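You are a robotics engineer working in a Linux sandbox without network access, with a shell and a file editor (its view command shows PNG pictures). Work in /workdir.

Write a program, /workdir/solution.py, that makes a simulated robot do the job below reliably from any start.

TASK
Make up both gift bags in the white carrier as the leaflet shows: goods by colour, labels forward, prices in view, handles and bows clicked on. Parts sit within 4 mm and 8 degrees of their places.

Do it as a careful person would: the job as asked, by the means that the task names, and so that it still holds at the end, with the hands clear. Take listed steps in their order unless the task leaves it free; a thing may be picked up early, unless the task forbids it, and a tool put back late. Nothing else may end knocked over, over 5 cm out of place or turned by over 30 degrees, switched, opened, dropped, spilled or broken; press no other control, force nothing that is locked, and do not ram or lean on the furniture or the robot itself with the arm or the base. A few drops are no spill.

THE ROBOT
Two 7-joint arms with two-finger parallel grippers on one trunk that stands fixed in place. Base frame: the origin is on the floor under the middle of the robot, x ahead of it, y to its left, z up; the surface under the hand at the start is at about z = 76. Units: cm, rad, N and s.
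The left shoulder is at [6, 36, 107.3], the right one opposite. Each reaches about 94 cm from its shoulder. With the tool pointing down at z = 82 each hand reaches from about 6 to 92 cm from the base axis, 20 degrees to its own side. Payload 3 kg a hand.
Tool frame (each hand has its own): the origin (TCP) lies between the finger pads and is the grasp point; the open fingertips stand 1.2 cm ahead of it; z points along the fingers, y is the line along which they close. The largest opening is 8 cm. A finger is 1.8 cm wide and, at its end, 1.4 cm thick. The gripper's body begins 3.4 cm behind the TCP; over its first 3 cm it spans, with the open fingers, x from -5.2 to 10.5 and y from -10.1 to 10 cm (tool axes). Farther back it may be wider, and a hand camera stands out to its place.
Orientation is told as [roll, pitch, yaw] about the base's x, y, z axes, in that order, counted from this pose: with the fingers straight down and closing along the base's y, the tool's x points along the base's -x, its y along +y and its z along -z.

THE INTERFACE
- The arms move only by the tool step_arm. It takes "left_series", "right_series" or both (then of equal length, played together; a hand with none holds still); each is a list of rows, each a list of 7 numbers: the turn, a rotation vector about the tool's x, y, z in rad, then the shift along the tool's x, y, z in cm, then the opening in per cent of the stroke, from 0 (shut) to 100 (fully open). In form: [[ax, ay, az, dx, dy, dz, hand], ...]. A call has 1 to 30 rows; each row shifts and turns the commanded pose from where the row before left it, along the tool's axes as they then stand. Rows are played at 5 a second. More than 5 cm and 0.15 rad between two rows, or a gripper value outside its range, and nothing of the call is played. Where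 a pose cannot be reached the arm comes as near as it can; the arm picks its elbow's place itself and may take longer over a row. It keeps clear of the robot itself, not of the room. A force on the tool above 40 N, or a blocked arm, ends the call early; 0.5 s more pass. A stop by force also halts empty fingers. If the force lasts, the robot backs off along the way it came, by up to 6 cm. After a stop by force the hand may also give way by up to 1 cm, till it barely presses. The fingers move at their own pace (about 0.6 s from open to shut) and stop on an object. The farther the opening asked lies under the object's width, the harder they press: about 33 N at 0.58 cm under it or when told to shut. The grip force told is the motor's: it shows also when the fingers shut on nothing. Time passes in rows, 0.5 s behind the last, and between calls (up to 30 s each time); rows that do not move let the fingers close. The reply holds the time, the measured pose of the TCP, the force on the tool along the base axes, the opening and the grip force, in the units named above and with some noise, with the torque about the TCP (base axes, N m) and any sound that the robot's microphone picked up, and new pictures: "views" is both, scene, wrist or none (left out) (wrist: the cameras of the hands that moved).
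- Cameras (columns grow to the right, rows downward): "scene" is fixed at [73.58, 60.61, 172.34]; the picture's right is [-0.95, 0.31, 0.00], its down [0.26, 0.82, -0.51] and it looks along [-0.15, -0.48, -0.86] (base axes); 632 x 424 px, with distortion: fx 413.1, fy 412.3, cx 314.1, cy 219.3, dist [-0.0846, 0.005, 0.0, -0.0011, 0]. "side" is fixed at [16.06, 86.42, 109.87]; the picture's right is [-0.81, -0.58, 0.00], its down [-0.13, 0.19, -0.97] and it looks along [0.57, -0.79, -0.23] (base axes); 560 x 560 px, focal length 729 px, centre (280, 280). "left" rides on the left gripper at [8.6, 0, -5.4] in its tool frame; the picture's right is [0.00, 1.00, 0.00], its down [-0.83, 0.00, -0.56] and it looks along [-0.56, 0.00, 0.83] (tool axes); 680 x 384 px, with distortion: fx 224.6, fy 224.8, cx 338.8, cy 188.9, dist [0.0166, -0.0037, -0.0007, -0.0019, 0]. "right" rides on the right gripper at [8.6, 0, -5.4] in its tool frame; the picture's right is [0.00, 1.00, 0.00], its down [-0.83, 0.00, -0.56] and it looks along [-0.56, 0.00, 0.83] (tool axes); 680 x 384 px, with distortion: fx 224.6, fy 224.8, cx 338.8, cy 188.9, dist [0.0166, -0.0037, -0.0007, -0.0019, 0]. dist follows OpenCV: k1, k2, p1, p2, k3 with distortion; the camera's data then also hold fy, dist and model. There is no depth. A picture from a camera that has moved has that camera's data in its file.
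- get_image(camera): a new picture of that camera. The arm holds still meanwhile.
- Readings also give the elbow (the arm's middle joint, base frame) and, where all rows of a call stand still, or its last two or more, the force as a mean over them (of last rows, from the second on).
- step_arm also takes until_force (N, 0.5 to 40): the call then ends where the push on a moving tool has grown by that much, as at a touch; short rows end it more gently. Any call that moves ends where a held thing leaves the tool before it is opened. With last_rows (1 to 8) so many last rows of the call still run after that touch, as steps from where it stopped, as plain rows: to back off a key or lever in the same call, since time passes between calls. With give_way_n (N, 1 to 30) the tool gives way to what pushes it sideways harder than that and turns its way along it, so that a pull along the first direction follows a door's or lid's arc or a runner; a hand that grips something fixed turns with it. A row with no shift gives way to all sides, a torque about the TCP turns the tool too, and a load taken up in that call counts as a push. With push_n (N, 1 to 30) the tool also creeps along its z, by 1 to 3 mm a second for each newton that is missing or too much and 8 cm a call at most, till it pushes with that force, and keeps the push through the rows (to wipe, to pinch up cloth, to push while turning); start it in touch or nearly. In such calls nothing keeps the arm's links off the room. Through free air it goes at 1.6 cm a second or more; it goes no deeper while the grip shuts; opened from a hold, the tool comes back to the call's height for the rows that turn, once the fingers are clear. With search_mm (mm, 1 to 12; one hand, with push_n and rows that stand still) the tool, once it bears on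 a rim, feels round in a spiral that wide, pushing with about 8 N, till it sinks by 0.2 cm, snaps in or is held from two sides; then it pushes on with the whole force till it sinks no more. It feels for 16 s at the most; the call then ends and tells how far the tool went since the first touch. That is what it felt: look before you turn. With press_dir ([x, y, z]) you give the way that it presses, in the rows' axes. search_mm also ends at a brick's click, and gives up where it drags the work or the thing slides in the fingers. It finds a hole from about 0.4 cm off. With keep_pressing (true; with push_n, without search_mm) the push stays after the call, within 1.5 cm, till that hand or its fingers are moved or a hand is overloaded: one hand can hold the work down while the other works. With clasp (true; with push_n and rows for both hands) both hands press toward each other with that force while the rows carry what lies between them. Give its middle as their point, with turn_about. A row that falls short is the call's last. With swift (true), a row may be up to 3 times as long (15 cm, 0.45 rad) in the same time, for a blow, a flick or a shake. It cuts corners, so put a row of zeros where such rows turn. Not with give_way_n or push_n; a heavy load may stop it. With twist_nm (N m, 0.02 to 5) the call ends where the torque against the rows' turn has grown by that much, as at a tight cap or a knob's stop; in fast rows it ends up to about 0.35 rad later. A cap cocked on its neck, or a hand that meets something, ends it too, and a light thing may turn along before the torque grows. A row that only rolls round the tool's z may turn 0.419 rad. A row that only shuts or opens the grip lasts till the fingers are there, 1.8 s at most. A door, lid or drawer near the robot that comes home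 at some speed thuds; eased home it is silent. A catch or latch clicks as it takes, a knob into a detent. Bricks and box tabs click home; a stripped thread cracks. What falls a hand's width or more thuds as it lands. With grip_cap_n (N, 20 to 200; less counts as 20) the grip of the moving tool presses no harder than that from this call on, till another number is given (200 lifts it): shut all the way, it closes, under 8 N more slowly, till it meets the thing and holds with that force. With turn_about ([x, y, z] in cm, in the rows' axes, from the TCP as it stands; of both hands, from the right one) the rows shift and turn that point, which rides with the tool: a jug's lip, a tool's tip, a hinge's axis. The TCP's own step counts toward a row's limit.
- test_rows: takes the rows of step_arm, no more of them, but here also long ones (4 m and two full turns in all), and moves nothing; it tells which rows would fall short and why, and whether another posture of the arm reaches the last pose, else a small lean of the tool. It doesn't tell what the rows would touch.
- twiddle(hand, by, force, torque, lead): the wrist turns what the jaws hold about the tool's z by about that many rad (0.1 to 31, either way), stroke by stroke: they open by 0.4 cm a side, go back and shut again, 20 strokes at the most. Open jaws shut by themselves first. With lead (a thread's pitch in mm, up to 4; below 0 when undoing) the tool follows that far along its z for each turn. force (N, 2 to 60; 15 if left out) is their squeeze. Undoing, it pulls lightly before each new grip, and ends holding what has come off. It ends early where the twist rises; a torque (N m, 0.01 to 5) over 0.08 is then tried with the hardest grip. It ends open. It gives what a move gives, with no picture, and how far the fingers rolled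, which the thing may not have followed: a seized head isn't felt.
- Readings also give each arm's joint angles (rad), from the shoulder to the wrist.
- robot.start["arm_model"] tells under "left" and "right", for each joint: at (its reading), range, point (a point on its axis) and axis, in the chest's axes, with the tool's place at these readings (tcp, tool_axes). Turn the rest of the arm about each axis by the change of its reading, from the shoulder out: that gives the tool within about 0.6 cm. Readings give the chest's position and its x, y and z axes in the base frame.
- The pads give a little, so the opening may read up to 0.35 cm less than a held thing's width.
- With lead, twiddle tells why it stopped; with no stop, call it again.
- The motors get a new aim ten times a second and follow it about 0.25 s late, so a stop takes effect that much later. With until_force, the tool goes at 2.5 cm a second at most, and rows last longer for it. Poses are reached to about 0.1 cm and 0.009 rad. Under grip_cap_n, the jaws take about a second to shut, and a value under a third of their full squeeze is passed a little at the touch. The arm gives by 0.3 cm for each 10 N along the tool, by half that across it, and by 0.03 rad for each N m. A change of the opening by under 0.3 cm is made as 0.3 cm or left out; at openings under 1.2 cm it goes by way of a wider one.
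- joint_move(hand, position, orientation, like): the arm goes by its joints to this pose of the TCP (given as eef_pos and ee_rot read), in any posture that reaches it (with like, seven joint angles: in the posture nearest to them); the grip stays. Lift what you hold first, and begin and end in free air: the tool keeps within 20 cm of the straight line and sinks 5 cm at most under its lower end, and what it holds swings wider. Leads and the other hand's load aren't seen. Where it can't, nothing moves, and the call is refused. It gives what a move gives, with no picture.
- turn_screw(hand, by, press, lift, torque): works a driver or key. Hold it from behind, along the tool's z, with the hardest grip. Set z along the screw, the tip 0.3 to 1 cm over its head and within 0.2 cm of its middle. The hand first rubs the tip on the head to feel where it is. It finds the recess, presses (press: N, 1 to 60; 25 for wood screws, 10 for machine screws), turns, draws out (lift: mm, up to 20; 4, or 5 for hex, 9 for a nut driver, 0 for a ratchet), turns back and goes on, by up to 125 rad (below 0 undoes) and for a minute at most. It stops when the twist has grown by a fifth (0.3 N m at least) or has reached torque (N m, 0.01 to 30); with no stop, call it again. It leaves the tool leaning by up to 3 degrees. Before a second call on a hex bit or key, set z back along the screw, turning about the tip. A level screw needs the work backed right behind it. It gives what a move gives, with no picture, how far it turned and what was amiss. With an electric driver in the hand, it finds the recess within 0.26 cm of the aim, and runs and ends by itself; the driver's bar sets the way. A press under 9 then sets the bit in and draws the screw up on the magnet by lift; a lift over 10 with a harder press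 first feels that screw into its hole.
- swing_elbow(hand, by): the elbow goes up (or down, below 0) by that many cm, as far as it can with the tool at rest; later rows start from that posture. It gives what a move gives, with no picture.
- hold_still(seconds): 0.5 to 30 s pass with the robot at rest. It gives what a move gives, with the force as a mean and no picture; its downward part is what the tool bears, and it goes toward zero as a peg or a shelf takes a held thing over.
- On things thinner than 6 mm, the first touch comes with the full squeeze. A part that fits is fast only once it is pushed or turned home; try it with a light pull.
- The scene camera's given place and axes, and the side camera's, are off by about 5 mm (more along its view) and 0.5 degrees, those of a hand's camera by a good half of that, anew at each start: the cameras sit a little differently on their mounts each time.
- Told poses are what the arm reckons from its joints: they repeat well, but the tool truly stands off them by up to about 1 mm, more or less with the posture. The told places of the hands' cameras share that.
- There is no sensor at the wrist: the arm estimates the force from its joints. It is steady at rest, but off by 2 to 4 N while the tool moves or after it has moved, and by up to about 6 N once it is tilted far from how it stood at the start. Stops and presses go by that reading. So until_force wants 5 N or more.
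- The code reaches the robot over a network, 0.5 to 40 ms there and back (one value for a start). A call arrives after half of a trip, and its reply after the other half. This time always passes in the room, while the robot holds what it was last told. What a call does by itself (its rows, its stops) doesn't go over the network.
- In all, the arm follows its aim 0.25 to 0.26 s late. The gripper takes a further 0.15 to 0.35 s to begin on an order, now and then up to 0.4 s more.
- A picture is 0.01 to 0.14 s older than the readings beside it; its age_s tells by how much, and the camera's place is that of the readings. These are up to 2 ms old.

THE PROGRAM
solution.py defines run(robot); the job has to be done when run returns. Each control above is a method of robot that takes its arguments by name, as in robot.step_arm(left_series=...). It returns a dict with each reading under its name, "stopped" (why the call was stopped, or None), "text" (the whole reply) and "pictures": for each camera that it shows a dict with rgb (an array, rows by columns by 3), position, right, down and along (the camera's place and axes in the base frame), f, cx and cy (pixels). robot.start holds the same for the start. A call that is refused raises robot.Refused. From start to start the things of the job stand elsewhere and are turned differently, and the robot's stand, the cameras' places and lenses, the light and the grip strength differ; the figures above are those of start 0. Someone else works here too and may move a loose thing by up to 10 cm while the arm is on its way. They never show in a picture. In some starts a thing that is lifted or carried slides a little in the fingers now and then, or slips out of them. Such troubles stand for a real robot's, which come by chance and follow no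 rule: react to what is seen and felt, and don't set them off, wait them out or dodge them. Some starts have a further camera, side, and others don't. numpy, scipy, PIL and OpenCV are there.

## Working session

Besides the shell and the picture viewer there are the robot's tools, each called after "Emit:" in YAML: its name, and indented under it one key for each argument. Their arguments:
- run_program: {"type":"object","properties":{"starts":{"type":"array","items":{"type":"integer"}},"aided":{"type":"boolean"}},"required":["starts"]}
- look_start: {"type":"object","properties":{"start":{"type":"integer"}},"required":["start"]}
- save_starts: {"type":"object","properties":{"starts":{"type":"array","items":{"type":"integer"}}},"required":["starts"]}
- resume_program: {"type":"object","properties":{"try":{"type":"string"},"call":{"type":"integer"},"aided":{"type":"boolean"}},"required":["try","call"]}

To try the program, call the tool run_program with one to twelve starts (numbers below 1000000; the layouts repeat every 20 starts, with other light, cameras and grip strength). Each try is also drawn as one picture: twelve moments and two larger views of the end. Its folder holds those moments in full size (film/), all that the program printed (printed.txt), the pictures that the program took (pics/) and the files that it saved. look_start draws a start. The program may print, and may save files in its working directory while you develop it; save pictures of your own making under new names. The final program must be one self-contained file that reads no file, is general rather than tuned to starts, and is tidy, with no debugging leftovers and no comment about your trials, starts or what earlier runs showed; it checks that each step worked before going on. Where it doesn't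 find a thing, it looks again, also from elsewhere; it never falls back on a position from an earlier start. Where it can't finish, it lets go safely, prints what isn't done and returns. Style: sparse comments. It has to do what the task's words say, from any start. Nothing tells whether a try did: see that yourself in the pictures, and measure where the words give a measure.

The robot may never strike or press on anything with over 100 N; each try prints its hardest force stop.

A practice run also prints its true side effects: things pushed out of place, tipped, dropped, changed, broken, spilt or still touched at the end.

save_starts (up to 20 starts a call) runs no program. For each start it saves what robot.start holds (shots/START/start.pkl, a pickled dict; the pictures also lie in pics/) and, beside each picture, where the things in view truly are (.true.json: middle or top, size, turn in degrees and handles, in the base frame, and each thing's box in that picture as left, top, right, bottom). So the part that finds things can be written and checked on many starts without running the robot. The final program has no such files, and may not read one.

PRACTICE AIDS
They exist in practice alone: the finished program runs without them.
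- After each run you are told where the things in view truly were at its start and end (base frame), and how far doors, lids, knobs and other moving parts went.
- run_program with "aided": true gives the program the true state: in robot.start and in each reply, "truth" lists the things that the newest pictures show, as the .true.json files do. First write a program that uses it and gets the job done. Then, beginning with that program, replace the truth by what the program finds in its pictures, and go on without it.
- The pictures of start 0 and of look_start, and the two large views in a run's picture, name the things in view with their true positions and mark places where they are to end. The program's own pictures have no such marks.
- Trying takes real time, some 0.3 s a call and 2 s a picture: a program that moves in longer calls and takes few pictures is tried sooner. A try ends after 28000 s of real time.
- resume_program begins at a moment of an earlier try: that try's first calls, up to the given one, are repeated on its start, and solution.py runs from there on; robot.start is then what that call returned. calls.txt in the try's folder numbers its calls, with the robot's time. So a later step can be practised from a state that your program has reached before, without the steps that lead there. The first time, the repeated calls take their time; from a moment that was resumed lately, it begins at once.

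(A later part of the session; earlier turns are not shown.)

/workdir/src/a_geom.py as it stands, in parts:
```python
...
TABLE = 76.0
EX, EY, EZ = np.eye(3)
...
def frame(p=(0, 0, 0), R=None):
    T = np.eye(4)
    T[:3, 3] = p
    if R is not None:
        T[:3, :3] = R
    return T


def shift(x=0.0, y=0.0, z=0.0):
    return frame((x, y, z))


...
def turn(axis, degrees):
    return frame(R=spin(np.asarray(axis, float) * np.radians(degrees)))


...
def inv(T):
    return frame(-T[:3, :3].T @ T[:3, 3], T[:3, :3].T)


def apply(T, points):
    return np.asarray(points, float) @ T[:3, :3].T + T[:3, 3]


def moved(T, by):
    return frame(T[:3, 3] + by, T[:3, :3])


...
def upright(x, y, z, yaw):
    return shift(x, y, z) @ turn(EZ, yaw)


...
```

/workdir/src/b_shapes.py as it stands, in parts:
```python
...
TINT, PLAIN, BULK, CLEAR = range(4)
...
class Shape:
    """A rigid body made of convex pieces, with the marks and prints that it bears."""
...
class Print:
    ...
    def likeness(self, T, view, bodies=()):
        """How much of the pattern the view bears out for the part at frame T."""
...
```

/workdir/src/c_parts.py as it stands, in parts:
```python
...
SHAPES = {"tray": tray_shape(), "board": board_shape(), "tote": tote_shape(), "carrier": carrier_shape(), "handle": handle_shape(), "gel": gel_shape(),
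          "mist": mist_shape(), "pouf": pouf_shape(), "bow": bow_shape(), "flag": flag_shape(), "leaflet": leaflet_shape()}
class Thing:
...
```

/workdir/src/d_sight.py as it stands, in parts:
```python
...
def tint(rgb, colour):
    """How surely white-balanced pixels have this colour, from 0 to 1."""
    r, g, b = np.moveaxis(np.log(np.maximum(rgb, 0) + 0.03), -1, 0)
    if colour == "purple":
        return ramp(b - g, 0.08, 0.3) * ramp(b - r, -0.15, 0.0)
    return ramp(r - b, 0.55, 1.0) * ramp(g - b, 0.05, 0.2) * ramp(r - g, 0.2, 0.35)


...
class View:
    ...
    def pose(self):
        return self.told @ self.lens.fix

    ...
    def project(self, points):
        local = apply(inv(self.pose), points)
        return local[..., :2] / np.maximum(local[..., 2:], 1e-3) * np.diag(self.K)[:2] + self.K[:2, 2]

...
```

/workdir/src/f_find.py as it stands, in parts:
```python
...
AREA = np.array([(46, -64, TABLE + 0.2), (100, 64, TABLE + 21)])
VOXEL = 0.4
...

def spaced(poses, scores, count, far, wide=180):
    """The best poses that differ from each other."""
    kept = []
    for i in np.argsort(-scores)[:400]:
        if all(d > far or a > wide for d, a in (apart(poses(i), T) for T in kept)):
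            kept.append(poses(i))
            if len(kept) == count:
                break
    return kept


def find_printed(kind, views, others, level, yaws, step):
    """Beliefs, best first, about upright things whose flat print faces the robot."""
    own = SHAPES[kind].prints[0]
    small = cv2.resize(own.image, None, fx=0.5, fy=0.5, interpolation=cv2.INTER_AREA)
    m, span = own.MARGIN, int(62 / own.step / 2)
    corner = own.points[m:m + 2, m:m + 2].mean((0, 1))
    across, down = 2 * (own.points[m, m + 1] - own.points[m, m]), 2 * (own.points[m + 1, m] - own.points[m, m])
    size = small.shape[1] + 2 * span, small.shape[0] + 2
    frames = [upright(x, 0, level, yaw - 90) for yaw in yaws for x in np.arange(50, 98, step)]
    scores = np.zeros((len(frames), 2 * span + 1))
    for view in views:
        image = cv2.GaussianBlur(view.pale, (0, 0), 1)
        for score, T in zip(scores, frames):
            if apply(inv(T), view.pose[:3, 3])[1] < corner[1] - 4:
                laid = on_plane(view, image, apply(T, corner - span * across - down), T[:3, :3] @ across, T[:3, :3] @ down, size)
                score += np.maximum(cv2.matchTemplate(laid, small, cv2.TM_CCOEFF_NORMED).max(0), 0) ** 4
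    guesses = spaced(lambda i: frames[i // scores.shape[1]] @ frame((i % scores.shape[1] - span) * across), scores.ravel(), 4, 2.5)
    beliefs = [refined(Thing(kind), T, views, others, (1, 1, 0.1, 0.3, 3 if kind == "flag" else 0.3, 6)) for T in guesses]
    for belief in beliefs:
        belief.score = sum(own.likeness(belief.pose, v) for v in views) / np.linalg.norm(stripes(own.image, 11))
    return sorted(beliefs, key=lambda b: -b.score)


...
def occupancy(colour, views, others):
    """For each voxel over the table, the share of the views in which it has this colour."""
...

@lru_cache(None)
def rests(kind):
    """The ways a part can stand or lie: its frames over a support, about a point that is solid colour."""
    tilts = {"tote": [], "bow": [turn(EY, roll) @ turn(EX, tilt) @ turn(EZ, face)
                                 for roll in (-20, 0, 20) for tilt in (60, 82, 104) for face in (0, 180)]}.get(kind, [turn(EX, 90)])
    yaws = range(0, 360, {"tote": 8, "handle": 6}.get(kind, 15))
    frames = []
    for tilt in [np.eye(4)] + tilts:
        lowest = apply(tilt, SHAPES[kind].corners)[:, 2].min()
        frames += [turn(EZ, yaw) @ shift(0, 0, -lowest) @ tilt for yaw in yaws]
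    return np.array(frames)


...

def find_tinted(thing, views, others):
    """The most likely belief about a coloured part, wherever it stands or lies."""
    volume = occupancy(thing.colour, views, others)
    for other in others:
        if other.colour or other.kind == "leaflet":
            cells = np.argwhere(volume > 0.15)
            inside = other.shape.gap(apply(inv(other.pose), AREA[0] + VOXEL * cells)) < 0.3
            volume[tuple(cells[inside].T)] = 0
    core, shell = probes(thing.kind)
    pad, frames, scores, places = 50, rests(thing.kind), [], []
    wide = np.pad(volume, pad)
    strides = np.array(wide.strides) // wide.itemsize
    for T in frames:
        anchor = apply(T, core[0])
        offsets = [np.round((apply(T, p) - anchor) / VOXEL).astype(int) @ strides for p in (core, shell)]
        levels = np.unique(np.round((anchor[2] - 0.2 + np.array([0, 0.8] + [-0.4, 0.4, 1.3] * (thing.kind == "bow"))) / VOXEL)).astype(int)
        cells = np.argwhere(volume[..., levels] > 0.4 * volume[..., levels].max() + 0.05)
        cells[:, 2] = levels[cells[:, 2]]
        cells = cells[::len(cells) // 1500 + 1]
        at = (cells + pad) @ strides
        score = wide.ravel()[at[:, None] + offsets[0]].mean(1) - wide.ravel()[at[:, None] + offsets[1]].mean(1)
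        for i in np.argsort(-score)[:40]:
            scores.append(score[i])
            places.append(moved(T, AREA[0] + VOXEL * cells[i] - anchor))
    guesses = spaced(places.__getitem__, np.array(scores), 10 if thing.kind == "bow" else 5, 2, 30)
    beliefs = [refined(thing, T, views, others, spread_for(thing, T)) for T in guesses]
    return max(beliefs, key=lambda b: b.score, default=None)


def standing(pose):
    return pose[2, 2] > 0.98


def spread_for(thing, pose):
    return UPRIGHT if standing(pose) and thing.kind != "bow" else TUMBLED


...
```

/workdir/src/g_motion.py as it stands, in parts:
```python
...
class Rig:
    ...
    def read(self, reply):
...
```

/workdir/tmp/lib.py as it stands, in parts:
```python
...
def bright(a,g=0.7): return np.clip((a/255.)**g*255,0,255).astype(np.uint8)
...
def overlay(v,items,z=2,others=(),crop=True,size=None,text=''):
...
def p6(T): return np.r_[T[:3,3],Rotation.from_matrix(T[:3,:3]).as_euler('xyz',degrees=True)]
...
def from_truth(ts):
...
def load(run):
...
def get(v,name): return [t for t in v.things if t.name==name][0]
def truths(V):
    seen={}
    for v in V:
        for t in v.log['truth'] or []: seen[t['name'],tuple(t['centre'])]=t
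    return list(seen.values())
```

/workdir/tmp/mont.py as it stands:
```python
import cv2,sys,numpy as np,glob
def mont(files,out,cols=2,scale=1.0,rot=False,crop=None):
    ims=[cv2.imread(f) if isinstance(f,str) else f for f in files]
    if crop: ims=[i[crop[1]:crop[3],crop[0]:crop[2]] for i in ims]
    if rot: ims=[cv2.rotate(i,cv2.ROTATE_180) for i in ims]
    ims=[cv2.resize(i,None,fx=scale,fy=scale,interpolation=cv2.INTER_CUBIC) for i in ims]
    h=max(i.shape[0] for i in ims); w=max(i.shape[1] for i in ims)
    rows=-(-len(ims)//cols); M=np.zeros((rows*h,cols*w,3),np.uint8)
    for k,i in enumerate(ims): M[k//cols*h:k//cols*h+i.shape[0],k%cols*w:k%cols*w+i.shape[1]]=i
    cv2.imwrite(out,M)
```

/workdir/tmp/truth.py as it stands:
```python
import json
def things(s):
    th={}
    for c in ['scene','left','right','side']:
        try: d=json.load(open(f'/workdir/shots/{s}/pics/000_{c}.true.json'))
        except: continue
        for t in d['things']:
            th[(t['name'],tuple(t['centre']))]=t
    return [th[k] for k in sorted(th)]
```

View /workdir/tmp/a.png

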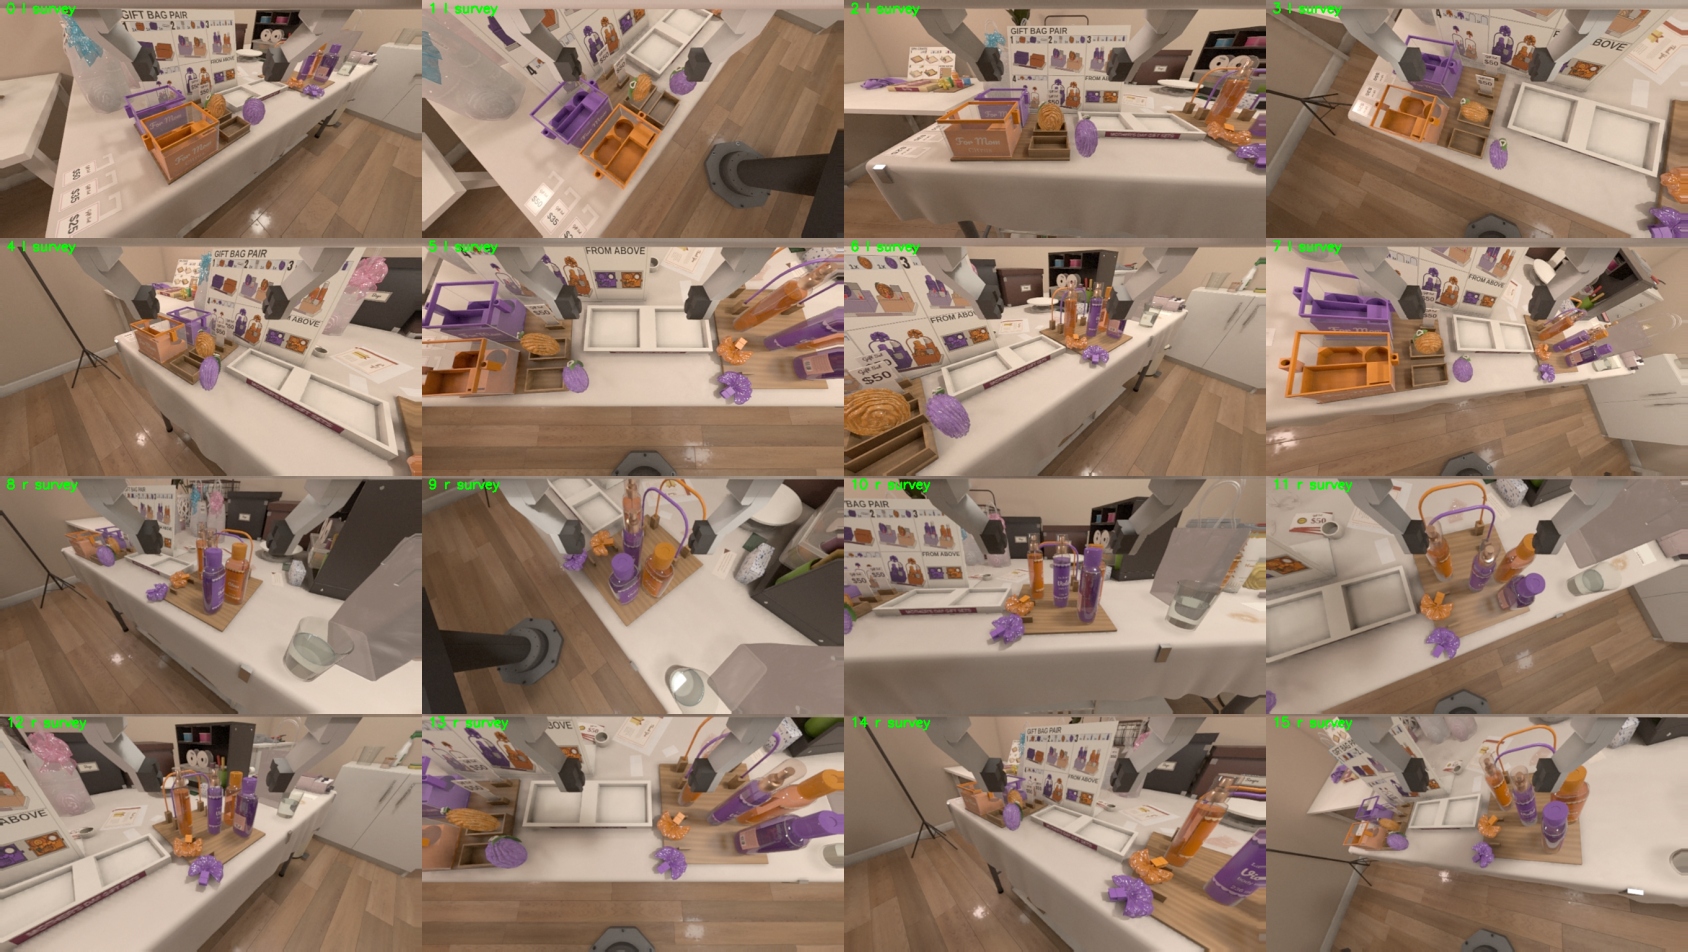

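View /workdir/tmp/b.png

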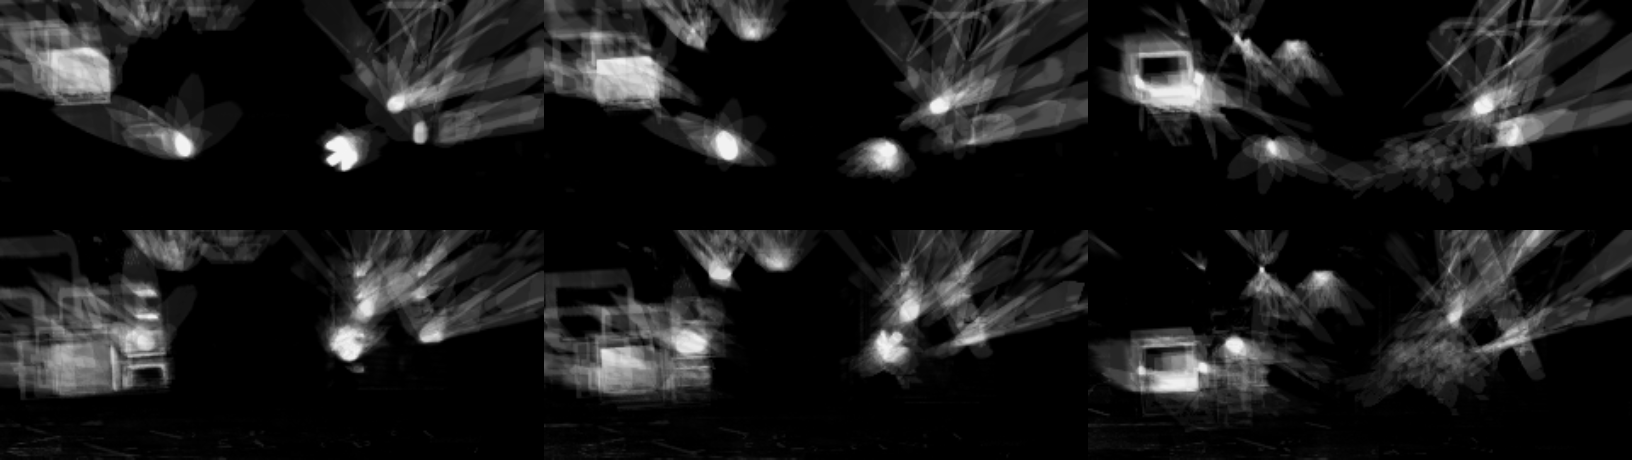

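```bash
cd /workdir && cat > tmp/t3.py <<'E'
exec(open('tmp/lib.py').read())
V=load('runs/008_start22')[:16]; T=from_truth(truths(V))
_r=refined
def refined(th,P,*a,**k):
    t=time.time(); b=_r(th,P,*a,**k); print('   ',p6(P),'->',p6(b.pose),'%.2f %.0f %.1fs'%(b.score,b.support,time.time()-t)); return b
known=[Thing('leaflet',None,upright(88.4,25,76,-90))]
for n in ('purple tote','purple pouf','purple mist'):
    t=[t for t in T if t.name==n][0]; print(n,p6(t.pose))
    t0=time.time(); find_tinted(Thing(t.kind,t.colour),V,known); print(time.time()-t0); known.append(t)
E
OMP_NUM_THREADS=1 python tmp/t3.py
```

```text
purple tote [ 80.6   44.7   76.75   0.     0.   -86.  ]
    [  65.05  -17.15   76.      0.      0.   -112.  ] -> [  65.48  -17.35   75.33    0.05    0.04 -108.77] 0.04 325 0.2s
    [ 83.8   46.88  76.8    0.     0.   -64.  ] -> [ 83.57  46.31  76.17  -0.36   0.02 -67.48] 0.22 1252 0.2s
    [ 84.06  48.72  76.     0.     0.   -56.  ] -> [ 83.94  47.51  75.83  -0.27   0.24 -62.35] 0.19 1125 0.2s
    [ 83.8   44.48  76.8    0.     0.   -64.  ] -> [ 83.01  44.91  76.32  -0.2   -0.13 -65.66] 0.22 1326 0.2s
    [ 83.19  42.59  76.8    0.     0.   -96.  ] -> [  82.92   43.77   76.1    -0.03   -0.21 -101.08] 0.21 1358 0.2s
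1.8177063465118408
purple pouf [  65.3   20.6   76.     0.     0.  -160. ]
    [ 68.3  -14.55  78.2   90.     0.   -60.  ] -> [ 67.52 -16.37  77.27  76.05  -3.54 -85.96] 0.50 283 0.1s
    [  65.2   20.8   75.7    0.     0.  -165. ] -> [  65.26   20.63   76.01    0.32   -0.   -160.22] 0.95 545 0.1s
    [ 59.62 -19.98  78.2   90.     0.   135.  ] -> [ 59.49 -16.94  78.5  100.86   1.11  97.21] 0.49 272 0.1s
    [ 59.9 -16.4  78.2  90.    0.   90. ] -> [ 60.03 -14.66  79.53 106.73  -7.21  59.56] 0.48 267 0.1s
    [ 66.65 -12.5   78.2   90.     0.   -30.  ] -> [ 67.16 -14.88  77.25  73.47 -13.95 -60.07] 0.51 275 0.1s
1.720494031906128
purple mist [ 75.  -29.4  76.8   0.    0.  -90. ]
    [  75.2  -29.2   76.9    0.     0.  -105. ] -> [ 75.07 -29.43  76.94  -0.12  -0.17 -90.77] 0.66 1613 0.4s
    [ 75.2 -29.2  76.9   0.    0.   75. ] -> [ 74.97 -29.34  77.     0.28   0.28  38.22] 0.63 1068 0.2s
    [ 74.4 -29.2  76.9   0.    0.  105. ] -> [ 74.95 -29.35  76.97   0.32  -0.31 140.61] 0.60 1140 0.2s
    [ 75.2 -29.2  76.9   0.    0.  150. ] -> [ 74.95 -29.33  76.98   0.28  -0.32 141.47] 0.61 1139 0.2s
    [ 75.2 -29.2  76.9   0.    0.  -45. ] -> [ 75.02 -29.4   76.96  -0.21   0.19 -40.02] 0.58 1236 0.3s
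4.4695093631744385
```

```bash
cd /workdir && python - <<'E'
s=open('src/f_find.py').read()
a=s.index('@lru_cache(None)\ndef probes'); b=s.index('def find_tinted')
s=s[:a]+'''@lru_cache(None)
def probes(kind):
    """Points that must have the part's colour, the first being its anchor, and points round it that should not."""
    shape, random = SHAPES[kind], np.random.default_rng(0)
    tinted = Shape([s for s in shape.solids if s.look == TINT])
    anchor, lowest = {"handle": ((0, 0, 16.1), 4), "tote": ((0, -5.2, 9.1), 6.3)}.get(kind, ((0, 0, 4.5), -1))
    points = random.uniform((*shape.low[:2] - 2, lowest), shape.high + 2, (30000, 3))
    gap = tinted.gap(points)
    return np.vstack([anchor, points[gap < -0.1][:90]]), points[(gap > 0.7) & (gap < 1.5)][:120]


'''+s[b:]
open('src/f_find.py','w').write(s)
E
OMP_NUM_THREADS=1 python tmp/t3.py; (OMP_NUM_THREADS=1 python tmp/det.py runs/008_start22 runs/008_start27 runs/008_start35 & OMP_NUM_THREADS=1 python tmp/det.py runs/008_start31 runs/008_start39 runs/009_start33; wait)
```

```text
purple tote [ 80.6   44.7   76.75   0.     0.   -86.  ]
    [77.68 52.1  76.7   0.    0.   80.  ] -> [77.54 52.13 76.8  -0.03 -0.14 79.63] 0.08 528 0.2s
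    [78.53 54.68 76.7   0.    0.   64.  ] -> [78.47 54.7  76.61  0.06  0.21 64.64] 0.08 483 0.2s
    [75.28 44.5  76.7   0.    0.   80.  ] -> [75.74 44.54 76.79 -0.15 -0.15 91.13] 0.18 1381 0.2s
    [ 81.12  44.5   76.7    0.     0.   -80.  ] -> [ 80.75  44.73  76.78   0.09   0.07 -86.44] 0.57 3812 0.3s
    [  83.7   39.4   76.7    0.     0.  -120. ] -> [  83.98   40.49   76.07   -0.      0.05 -124.65] 0.14 853 0.2s
1.9640510082244873
purple pouf [  65.3   20.6   76.     0.     0.  -160. ]
    [ 68.75 -15.64  78.2   90.     0.   -75.  ] -> [  67.36  -17.51   77.55   79.52   -0.93 -103.84] 0.51 285 0.1s
    [  65.2   20.8   75.7    0.     0.  -165. ] -> [  65.26   20.63   76.01    0.32   -0.   -160.22] 0.95 545 0.1s
    [ 60.05 -17.96  78.2   90.     0.   105.  ] -> [ 60.05 -15.5   79.57 109.93 -13.34  64.92] 0.44 251 0.1s
    [ 67.58 -13.62  78.2   90.     0.   -45.  ] -> [ 67.43 -15.44  77.27  75.21  -9.2  -70.75] 0.51 289 0.1s
    [65.6 20.8 76.5  0.   0.  15. ] -> [65.66 20.68 76.   -0.13  0.16 20.56] 0.90 454 0.1s
1.8404033184051514
purple mist [ 75.  -29.4  76.8   0.    0.  -90. ]
    [  75.2  -29.2   76.9    0.     0.  -105. ] -> [ 75.07 -29.43  76.94  -0.12  -0.17 -90.77] 0.66 1613 0.5s
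    [ 75.2 -29.2  76.9   0.    0.   90. ] -> [ 74.98 -29.34  76.98   0.33  -0.21 120.03] 0.63 1104 0.2s
    [ 75.2 -29.2  76.9   0.    0.   60. ] -> [ 74.91 -29.33  77.01   0.47   0.24  55.69] 0.63 1067 0.2s
    [ 74.8 -29.2  76.1   0.    0.  135. ] -> [ 75.05 -29.39  76.67  -0.69   0.2  117.18] 0.51 896 0.3s
    [  75.2  -29.2   76.9    0.     0.  -135. ] -> [  74.97  -29.36   76.98   -0.13   -0.3  -141.46] 0.58 1388 0.3s
5.196036338806152
11 63s l.leaf 0.19/0 s3.60(3.60) | !!c.carr 25.09/6 s0.02(0.00) | f.flag 0.15/1 s1.60(0.12) | f.flag 0.16/1 s1.57(0.12) | !!p.tote 2.75/30 s0.22 | !!o.tote 2.29/30 s0.16 | !!p.gel 45.19/106 s0.45 e0.3 4s | !!o.gel 11.42/169 s0.31 e0.8 5s | !!p.pouf 41.16/93 s0.51 e0.0 | !!o.pouf 49.99/136 s0.53 e0.0 9s | !!p.mist 43.45/144 s0.28 e0.1 5s | !!o.mist 57.49/88 s0.30 e0.0 6s | p.hand 0.07/0 s0.69 | o.hand 0.10/0 s0.63 5s | !!p.bow 53.53/156 s0.33 6s | !!o.bow 19.63/37 s0.31 7s
19 63s !!l.leaf 1.94/1 s3.56(3.54) | c.carr 0.07/0 s1.96(0.02) | f.flag 0.11/1 s1.07(0.01) | f.flag 0.10/1 s0.96(0.01) | p.tote 0.06/0 s0.63 | o.tote 0.11/0 s0.59 | !!p.gel 41.01/96 s0.40 e0.2 5s | !!o.gel 8.55/115 s0.25 e0.2 6s | !!p.pouf 44.39/166 s0.54 e0.0 | o.pouf 0.08/1 s0.85 e11.5 4s | !!p.mist 41.41/124 s0.28 e0.0 5s | !!o.mist 8.43/102 s0.23 e0.2 7s | p.hand 0.05/0 s0.61 | o.hand 0.10/1 s0.58 6s | !!p.bow 22.16/132 s0.25 5s | !!o.bow 56.73/125 s0.28 8s
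13 65s l.leaf 0.32/0 s3.71(3.70) | c.carr 0.11/0 s2.28(0.01) | f.flag 0.17/1 s2.15(0.13) | f.flag 0.17/2 s1.82(0.13) | !!p.tote 6.08/165 s0.26 | !!o.tote 5.12/180 s0.23 | !!p.gel 80.63/179 s0.28 e0.8 5s | !!o.gel 24.15/72 s0.21 e0.7 6s | p.pouf 0.24/0 s0.89 e9.2 | o.pouf 0.23/1 s0.91 e9.8 5s | p.mist 0.10/1 s0.62 e5.0 5s | !!o.mist 53.62/109 s0.45 e0.2 6s | p.hand 0.06/1 s0.62 | o.hand 0.09/1 s0.61 6s | !!p.bow 0.07/7 s0.61 6s | o.bow 0.13/4 s0.66 8s
```

```bash
cd /workdir && cat > tmp/t4.py <<'E'
exec(open('tmp/lib.py').read())
V=load(sys.argv[1])[:16]
def pan(v):
    a=bright(v.raw[...,::-1]); t=np.dstack([tint(v.rgb,'purple'),0.6*tint(v.rgb,'orange'),tint(v.rgb,'orange')]); t=(t*255).astype(np.uint8)
    o=np.hstack([a[:,120:560],t[:,120:560]])
    return cv2.rotate(o,cv2.ROTATE_180) if v.pose[2,1]>-0.05 else o
cv2.imwrite('tmp/a.png',np.vstack([np.hstack([pan(V[i]),pan(V[j])]) for i,j in ((0,3),(8,11),(10,13))]))
E
OMP_NUM_THREADS=1 python tmp/t4.py runs/008_start31; free -m; nproc
```

```text
               total        used        free      shared  buff/cache   available
Mem:            3984         356        3526          13         320        3628
Swap:              0           0           0
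2
```

View /workdir/tmp/a.png

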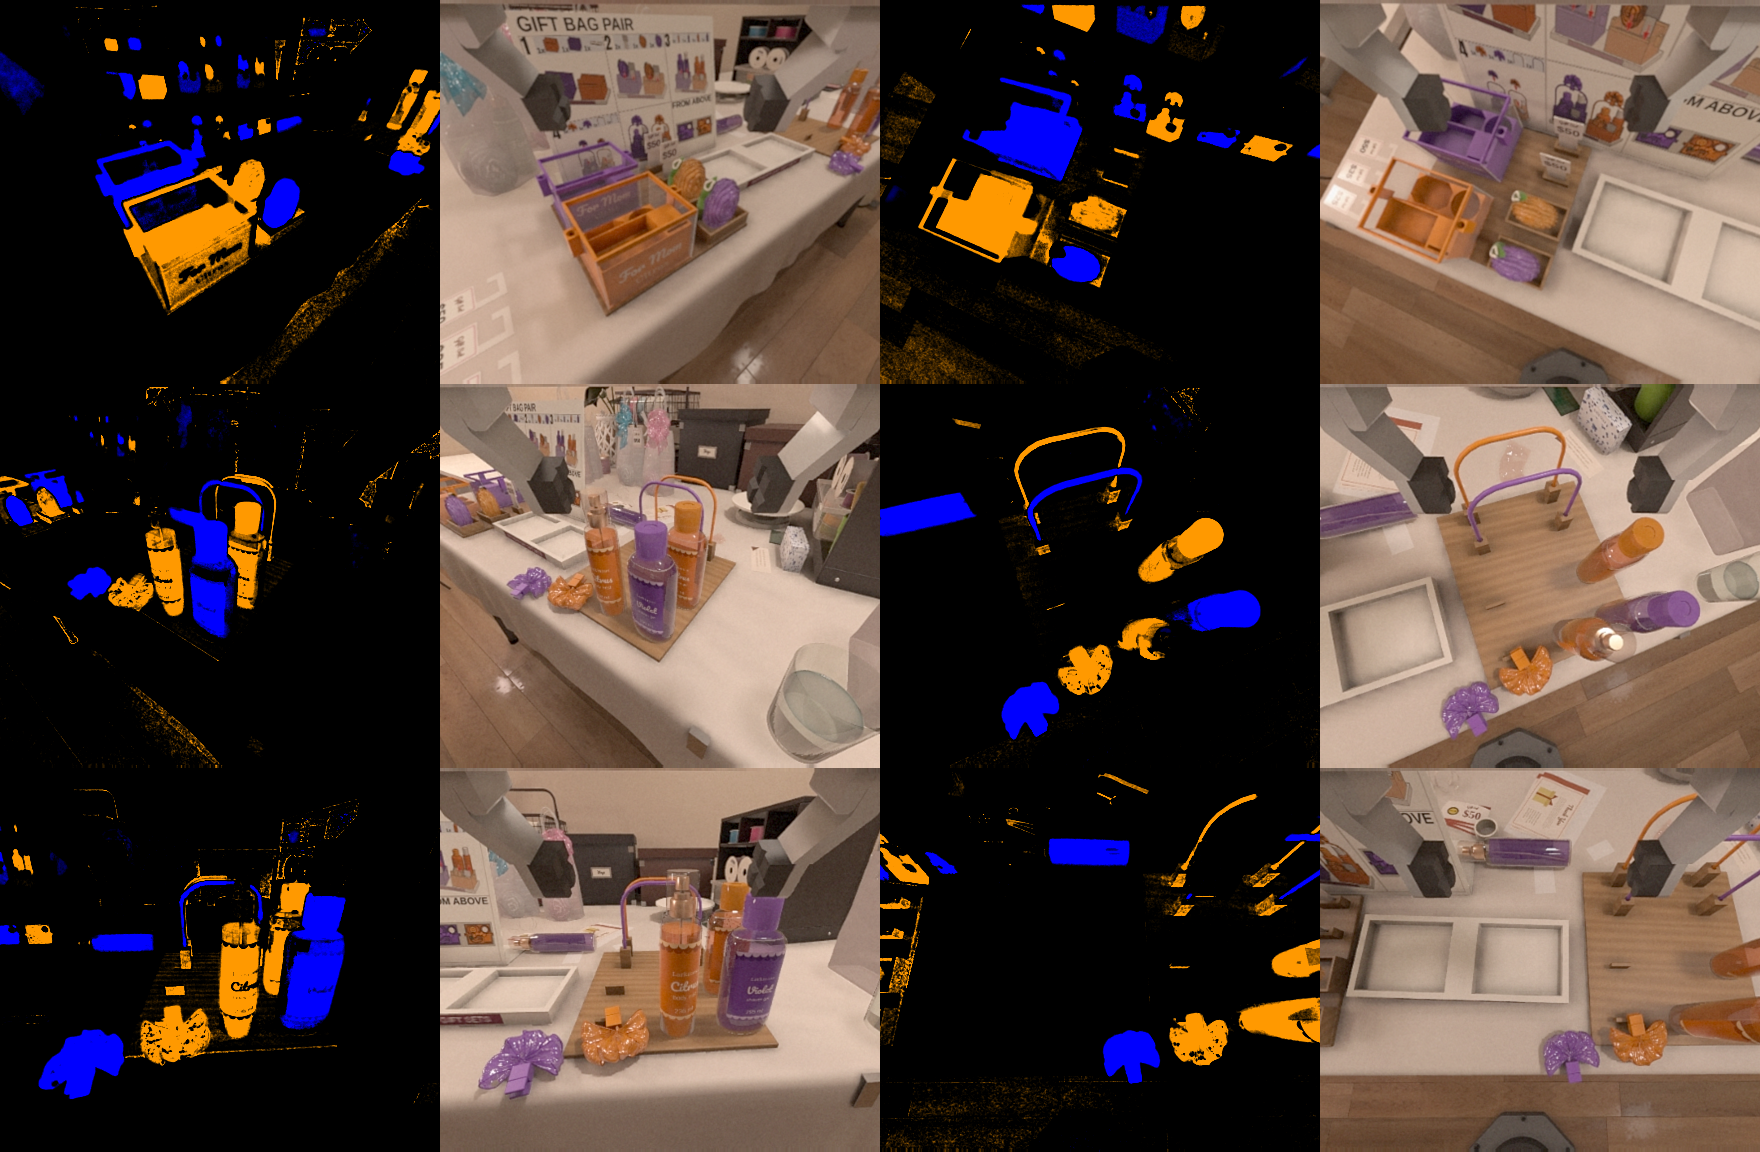

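```bash
cd /workdir && python - <<'E'
s=open('src/f_find.py').read()
a=s.index('@lru_cache(None)\ndef rests'); b=s.index('def standing')
s=s[:a]+'''@lru_cache(None)
def rests(kind):
    """The ways a part can stand, and those it can lie: its frames on a support."""
    lying = {"tote": [], "bow": [turn(EY, roll) @ turn(EX, tilt) @ turn(EZ, face) for roll in (-20, 0, 20)
                                 for tilt in (60, 82, 104) for face in (0, 180)]}.get(kind, [turn(EX, 90)])
    yaws = range(0, 360, {"tote": 6, "handle": 6}.get(kind, 15))
    return [[turn(EZ, yaw) @ shift(0, 0, -apply(tilt, SHAPES[kind].corners)[:, 2].min()) @ tilt for tilt in tilts for yaw in yaws]
            for tilts in ([np.eye(4)], lying) if tilts]


@lru_cache(None)
def probes(kind):
    """Points that must have the part's colour, the first being its anchor, and points round it that should not."""
    shape, random = SHAPES[kind], np.random.default_rng(0)
    tinted = Shape([s for s in shape.solids if s.look == TINT])
    anchor, lowest = {"handle": ((0, 0, 16.1), 4), "tote": ((0, -5.2, 9.1), 6.3),
                      "gel": ((0, 0, 15.4), 10.5)}.get(kind, ((0, 0, 4.5), -1))
    points = random.uniform((*shape.low[:2] - 2, lowest), shape.high + 2, (30000, 3))
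    gap = tinted.gap(points)
    return np.vstack([anchor, points[gap < -0.1][:90]]), points[(gap > 0.6) & (gap < 1.4)][:120]


def guesses(kind, frames, volume):
    """Poses and their scores, by how well the part fills a patch of its colour and no more."""
    core, shell = probes(kind)
    pad, poses, scores = 55, [], []
    wide = np.ascontiguousarray(np.pad(volume, pad))
    strides, wide = np.array(wide.strides) // wide.itemsize, wide.ravel()
    spots = [np.argwhere(layer > 0.45) for layer in np.moveaxis(volume, 2, 0)]
    for T in frames:
        anchor = apply(T, core[0])
        inner, outer = (np.round((apply(T, p) - anchor) / VOXEL).astype(int) @ strides for p in (core, shell))
        heights = anchor[2] + np.array([0, 0.4, 0.8] + [-0.4, 1.3] * (kind == "bow")) - (AREA[0, 2] - TABLE)
        cells = np.vstack([np.c_[spots[k], np.full(len(spots[k]), k)] for k in np.unique(np.round(heights / VOXEL).astype(int))])
        at = (cells + pad) @ strides
        for count, kept in ((16, 300), (None, 12)):
            score = wide[at[:, None] + inner[:count]].mean(1) - wide[at[:, None] + outer[:count]].mean(1)
            order = np.argsort(-score)[:kept]
            cells, at, score = cells[order], at[order], score[order]
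        poses += [moved(T, AREA[0] + VOXEL * cell - anchor) for cell in cells]
        scores += list(score)
    return [poses[i] for i in np.argsort(scores)[::-1]]


def distinct(poses, middle, count, far, wide=180):
    """The first poses that differ from each other by a distance or an angle."""
    poses, kept = np.array(poses).reshape(-1, 4, 4), []
    while len(poses) and len(kept) < count:
        kept.append(poses[0])
        away = np.linalg.norm((poses - poses[0]) @ np.r_[middle, 1], axis=1)
        poses = poses[(away > far) | (np.einsum("nij,ij->n", poses[:, :3, :3], poses[0, :3, :3]) < 1 + 2 * np.cos(np.radians(wide)))]
    return kept


def find_tinted(thing, views, others):
    """The most likely belief about a coloured part, wherever it stands or lies."""
    volume, middle = occupancy(thing.colour, views, others), thing.shape.middle
    cells = np.argwhere(volume > 0.15)
    for other in others:
        if other.colour or other.kind == "leaflet":
            local = apply(inv(other.pose), AREA[0] + VOXEL * cells)
            near = np.nonzero(((local > other.shape.low - 0.4) & (local < other.shape.high + 0.4)).all(1))[0]
            volume[tuple(cells[near[other.shape.gap(local[near]) < 0.3]].T)] = 0
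    families = [guesses(thing.kind, frames, volume) for frames in rests(thing.kind)]
    refine = lambda poses: [refined(thing, T, views, others, spread_for(thing, T)) for T in poses]
    best = max(refine([T for poses in families for T in distinct(poses, middle, 3, 2.5)]), key=lambda b: b.score, default=None)
    if best and thing.kind in ("bow", "tote", "gel"):
        near = [T for poses in families for T in poses if np.linalg.norm(apply(T - best.pose, middle)) < 1.5]
        turned = [best.pose @ turn(EZ, a) for a in ((45, 90, 135) if thing.kind == "gel" else (180,))]
        best = max([best] + refine(turned + distinct(near, middle, 8 * (thing.kind == "bow"), 9, 25)), key=lambda b: b.score)
    return best


'''+s[b:]
a=s.index('def spaced'); b=s.index('def find_printed')
s=s[:a]+s[b:]
s=s.replace('''    guesses = spaced(lambda i: frames[i // scores.shape[1]] @ frame((i % scores.shape[1] - span) * across), scores.ravel(), 4, 2.5)
    beliefs = [refined(Thing(kind), T, views, others, (1, 1, 0.1, 0.3, 3 if kind == "flag" else 0.3, 6)) for T in guesses]
''','''    best = zip(*np.unravel_index(np.argsort(-scores, None)[:2000], scores.shape))
    poses = distinct([frames[i] @ frame((j - span) * across) for i, j in best], (0, 0, 0), 4, 2.5)
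    beliefs = [refined(Thing(kind), T, views, others, (1, 1, 0.1, 0.3, 3 if kind == "flag" else 0.3, 6)) for T in poses]
''')
open('src/f_find.py','w').write(s)
E
cat > tmp/t5.py <<'E'
exec(open('tmp/lib.py').read())
V=load('runs/008_start31')[:16]; T=from_truth(truths(V)); c=[t for t in T if t.kind=='carrier'][0]; print(p6(c.pose))
own=SHAPES['carrier'].prints[0]; print(own.image.shape,[round(own.likeness(c.pose,v),1) for v in V])
for b in find_printed('carrier',V,[],76,range(-16,17,4),.6): print(p6(b.prior),p6(b.pose),b.score)
E
OMP_NUM_THREADS=1 python tmp/t5.py;  (OMP_NUM_THREADS=1 python tmp/det.py runs/008_start22 runs/008_start27 > tmp/o1.txt 2>&1 & OMP_NUM_THREADS=1 python tmp/det.py runs/008_start31 runs/009_start33 > tmp/o2.txt 2>&1; wait); cat tmp/o1.txt tmp/o2.txt
```

```text
[ 71.4   4.2  76.    0.    0.  -92. ]
(15, 140) [np.float32(3.5), 0.0, np.float32(3.1), 0.0, np.float32(3.9), 0.0, np.float32(4.4), 0.0, np.float32(1.8), 0.0, np.float32(3.4), 0.0, np.float32(2.7), 0.0, np.float32(3.9), 0.0]
[ 76.02 -20.35  76.     0.     0.   -86.  ] [ 76.32 -20.4   76.3   -0.1    0.29 -85.63] 0.02106062
[  74.41  -23.48   76.      0.      0.   -102.  ] [  74.32  -23.56   76.18   -0.5     0.47 -103.22] 0.0027450377
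[ 66.59 -32.68  76.     0.     0.   -82.  ] [ 66.62 -32.57  75.89   0.21  -0.18 -81.45] 0.00016733221
[ 53.    12.77  76.     0.     0.   -98.  ] [ 53.06  12.62  76.21   0.3   -0.48 -97.8 ] 0.0
2 43s l.leaf 0.06/0 s3.70(3.70) | c.carr 0.15/0 s2.88(0.02) | f.flag 0.22/1 s1.90(0.09) | f.flag 0.18/1 s1.40(0.09) | p.tote 0.13/0 s0.55 | !!o.tote 2.11/27 s0.17 | p.gel 0.16/2 s0.62 e7.5 5s | !!o.gel 0.43/148 s0.45 e1.3 6s | p.pouf 0.08/0 s0.96 e4.8 | o.pouf 0.13/0 s0.86 e2.3 | p.mist 0.16/1 s0.73 e15.8 | o.mist 0.20/1 s0.64 e8.5 | p.hand 0.06/0 s0.68 | o.hand 0.12/1 s0.58 | p.bow 0.22/4 s0.67 | !!o.bow 0.78/166 s0.49
7 39s l.leaf 0.26/0 s3.98(3.98) | c.carr 0.14/0 s2.78(0.00) | f.flag 0.16/1 s2.20(0.00) | f.flag 0.22/4 s1.70(0.00) | p.tote 0.15/0 s0.57 | o.tote 0.17/0 s0.53 | p.gel 0.16/2 s0.58 e2.2 4s | o.gel 0.15/1 s0.44 e5.1 5s | p.pouf 0.24/1 s0.85 e5.7 | o.pouf 0.24/1 s0.89 e4.6 | p.mist 0.19/0 s0.60 e10.4 | o.mist 0.17/0 s0.70 e7.6 | p.hand 0.13/0 s0.64 | o.hand 0.13/0 s0.55 | !!p.bow 0.16/8 s0.68 | !!o.bow 0.65/164 s0.51
11 43s l.leaf 0.19/0 s3.60(3.60) | !!c.carr 25.09/6 s0.02(0.00) | f.flag 0.15/1 s1.60(0.12) | f.flag 0.16/1 s1.57(0.12) | p.tote 0.06/0 s0.58 | o.tote 0.07/0 s0.58 | p.gel 0.08/1 s0.49 e7.2 | o.gel 0.15/3 s0.62 e2.4 6s | p.pouf 0.07/0 s0.89 e8.8 | o.pouf 0.04/1 s0.89 e7.3 | !!p.mist 0.18/27 s0.77 e0.3 4s | o.mist 0.10/1 s0.68 e12.4 | p.hand 0.07/0 s0.73 | o.hand 0.10/0 s0.65 | !!p.bow 0.15/7 s0.70 | !!o.bow 0.66/173 s0.45
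13 38s l.leaf 0.32/0 s3.71(3.70) | c.carr 0.11/0 s2.28(0.01) | f.flag 0.17/1 s2.15(0.13) | f.flag 0.17/2 s1.82(0.13) | p.tote 0.18/1 s0.60 | o.tote 0.20/0 s0.62 | p.gel 0.08/2 s0.60 e2.3 4s | o.gel 0.08/3 s0.73 e8.6 5s | p.pouf 0.24/0 s0.90 e9.0 | o.pouf 0.22/1 s0.90 e4.7 | !!p.mist 0.13/65 s0.46 e1.6 | o.mist 0.14/1 s0.60 e13.5 | p.hand 0.05/1 s0.67 | o.hand 0.09/1 s0.66 | !!p.bow 0.09/6 s0.67 | o.bow 0.12/4 s0.65
```

```bash
cd /workdir && cat > tmp/t6.py <<'E'
exec(open('tmp/lib.py').read())
V=[v for v in load('runs/007_start0') if v.tag.startswith('orange bow t')]
ims=[]
for v in V[::2][:12]:
    b=get(v,'orange bow'); im=overlay(v,[(b.shape,b.pose)],z=3,size=300,text=str(v.id)); 
    U=v.project(apply(b.pose,b.shape.corners))*3; c=(U.min(0)+U.max(0))/2; r=int((U.max(0)-U.min(0)).max()/2*1.15)
    raw=cv2.resize(cv2.getRectSubPix(cv2.resize(bright(v.raw[...,::-1]),None,fx=3,fy=3,interpolation=cv2.INTER_CUBIC),(2*r,2*r),(float(c[0]),float(c[1]))),(300,300),interpolation=cv2.INTER_AREA)
    if v.pose[2,1]>-0.05: raw=cv2.rotate(raw,cv2.ROTATE_180)
    ims.append(np.vstack([raw,im]))
ims+=[0*ims[0]]*(12-len(ims))
cv2.imwrite('tmp/a.png',np.vstack([np.hstack(ims[i:i+6]) for i in (0,6)]))
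for s in SHAPES['bow'].solids: print(s.corners.min(0),s.corners.max(0),len(s.corners))
E
OMP_NUM_THREADS=1 python tmp/t6.py
```

```text
[-0.9  -0.58  1.15] [0.9  0.58 2.7 ] 8
[-0.9  -0.58  0.  ] [ 0.9  -0.36  1.15] 8
[-0.9   0.36  0.  ] [0.9  0.58 1.15] 8
[-3.98 -1.34  1.44] [-0.58  1.26  3.36] 18
[-3.98 -1.66  2.96] [-0.58  1.26  5.04] 18
[-3.74 -1.74  3.28] [-0.42  1.5   6.44] 18
[-2.78 -1.74  3.48] [-0.14  1.74  7.  ] 18
[-1.1  -1.1   3.64] [1.02 1.9  6.96] 18
[ 0.14 -1.34  3.52] [2.7  1.82 6.76] 18
[ 0.42 -1.42  3.28] [3.74 1.66 6.28] 18
[ 0.58 -1.42  2.96] [3.82 1.66 5.04] 18
[ 0.58 -1.18  1.6 ] [3.98 1.34 3.36] 18
[-0.5 -1.1  2.6] [0.5 0.6 3.7] 8
```

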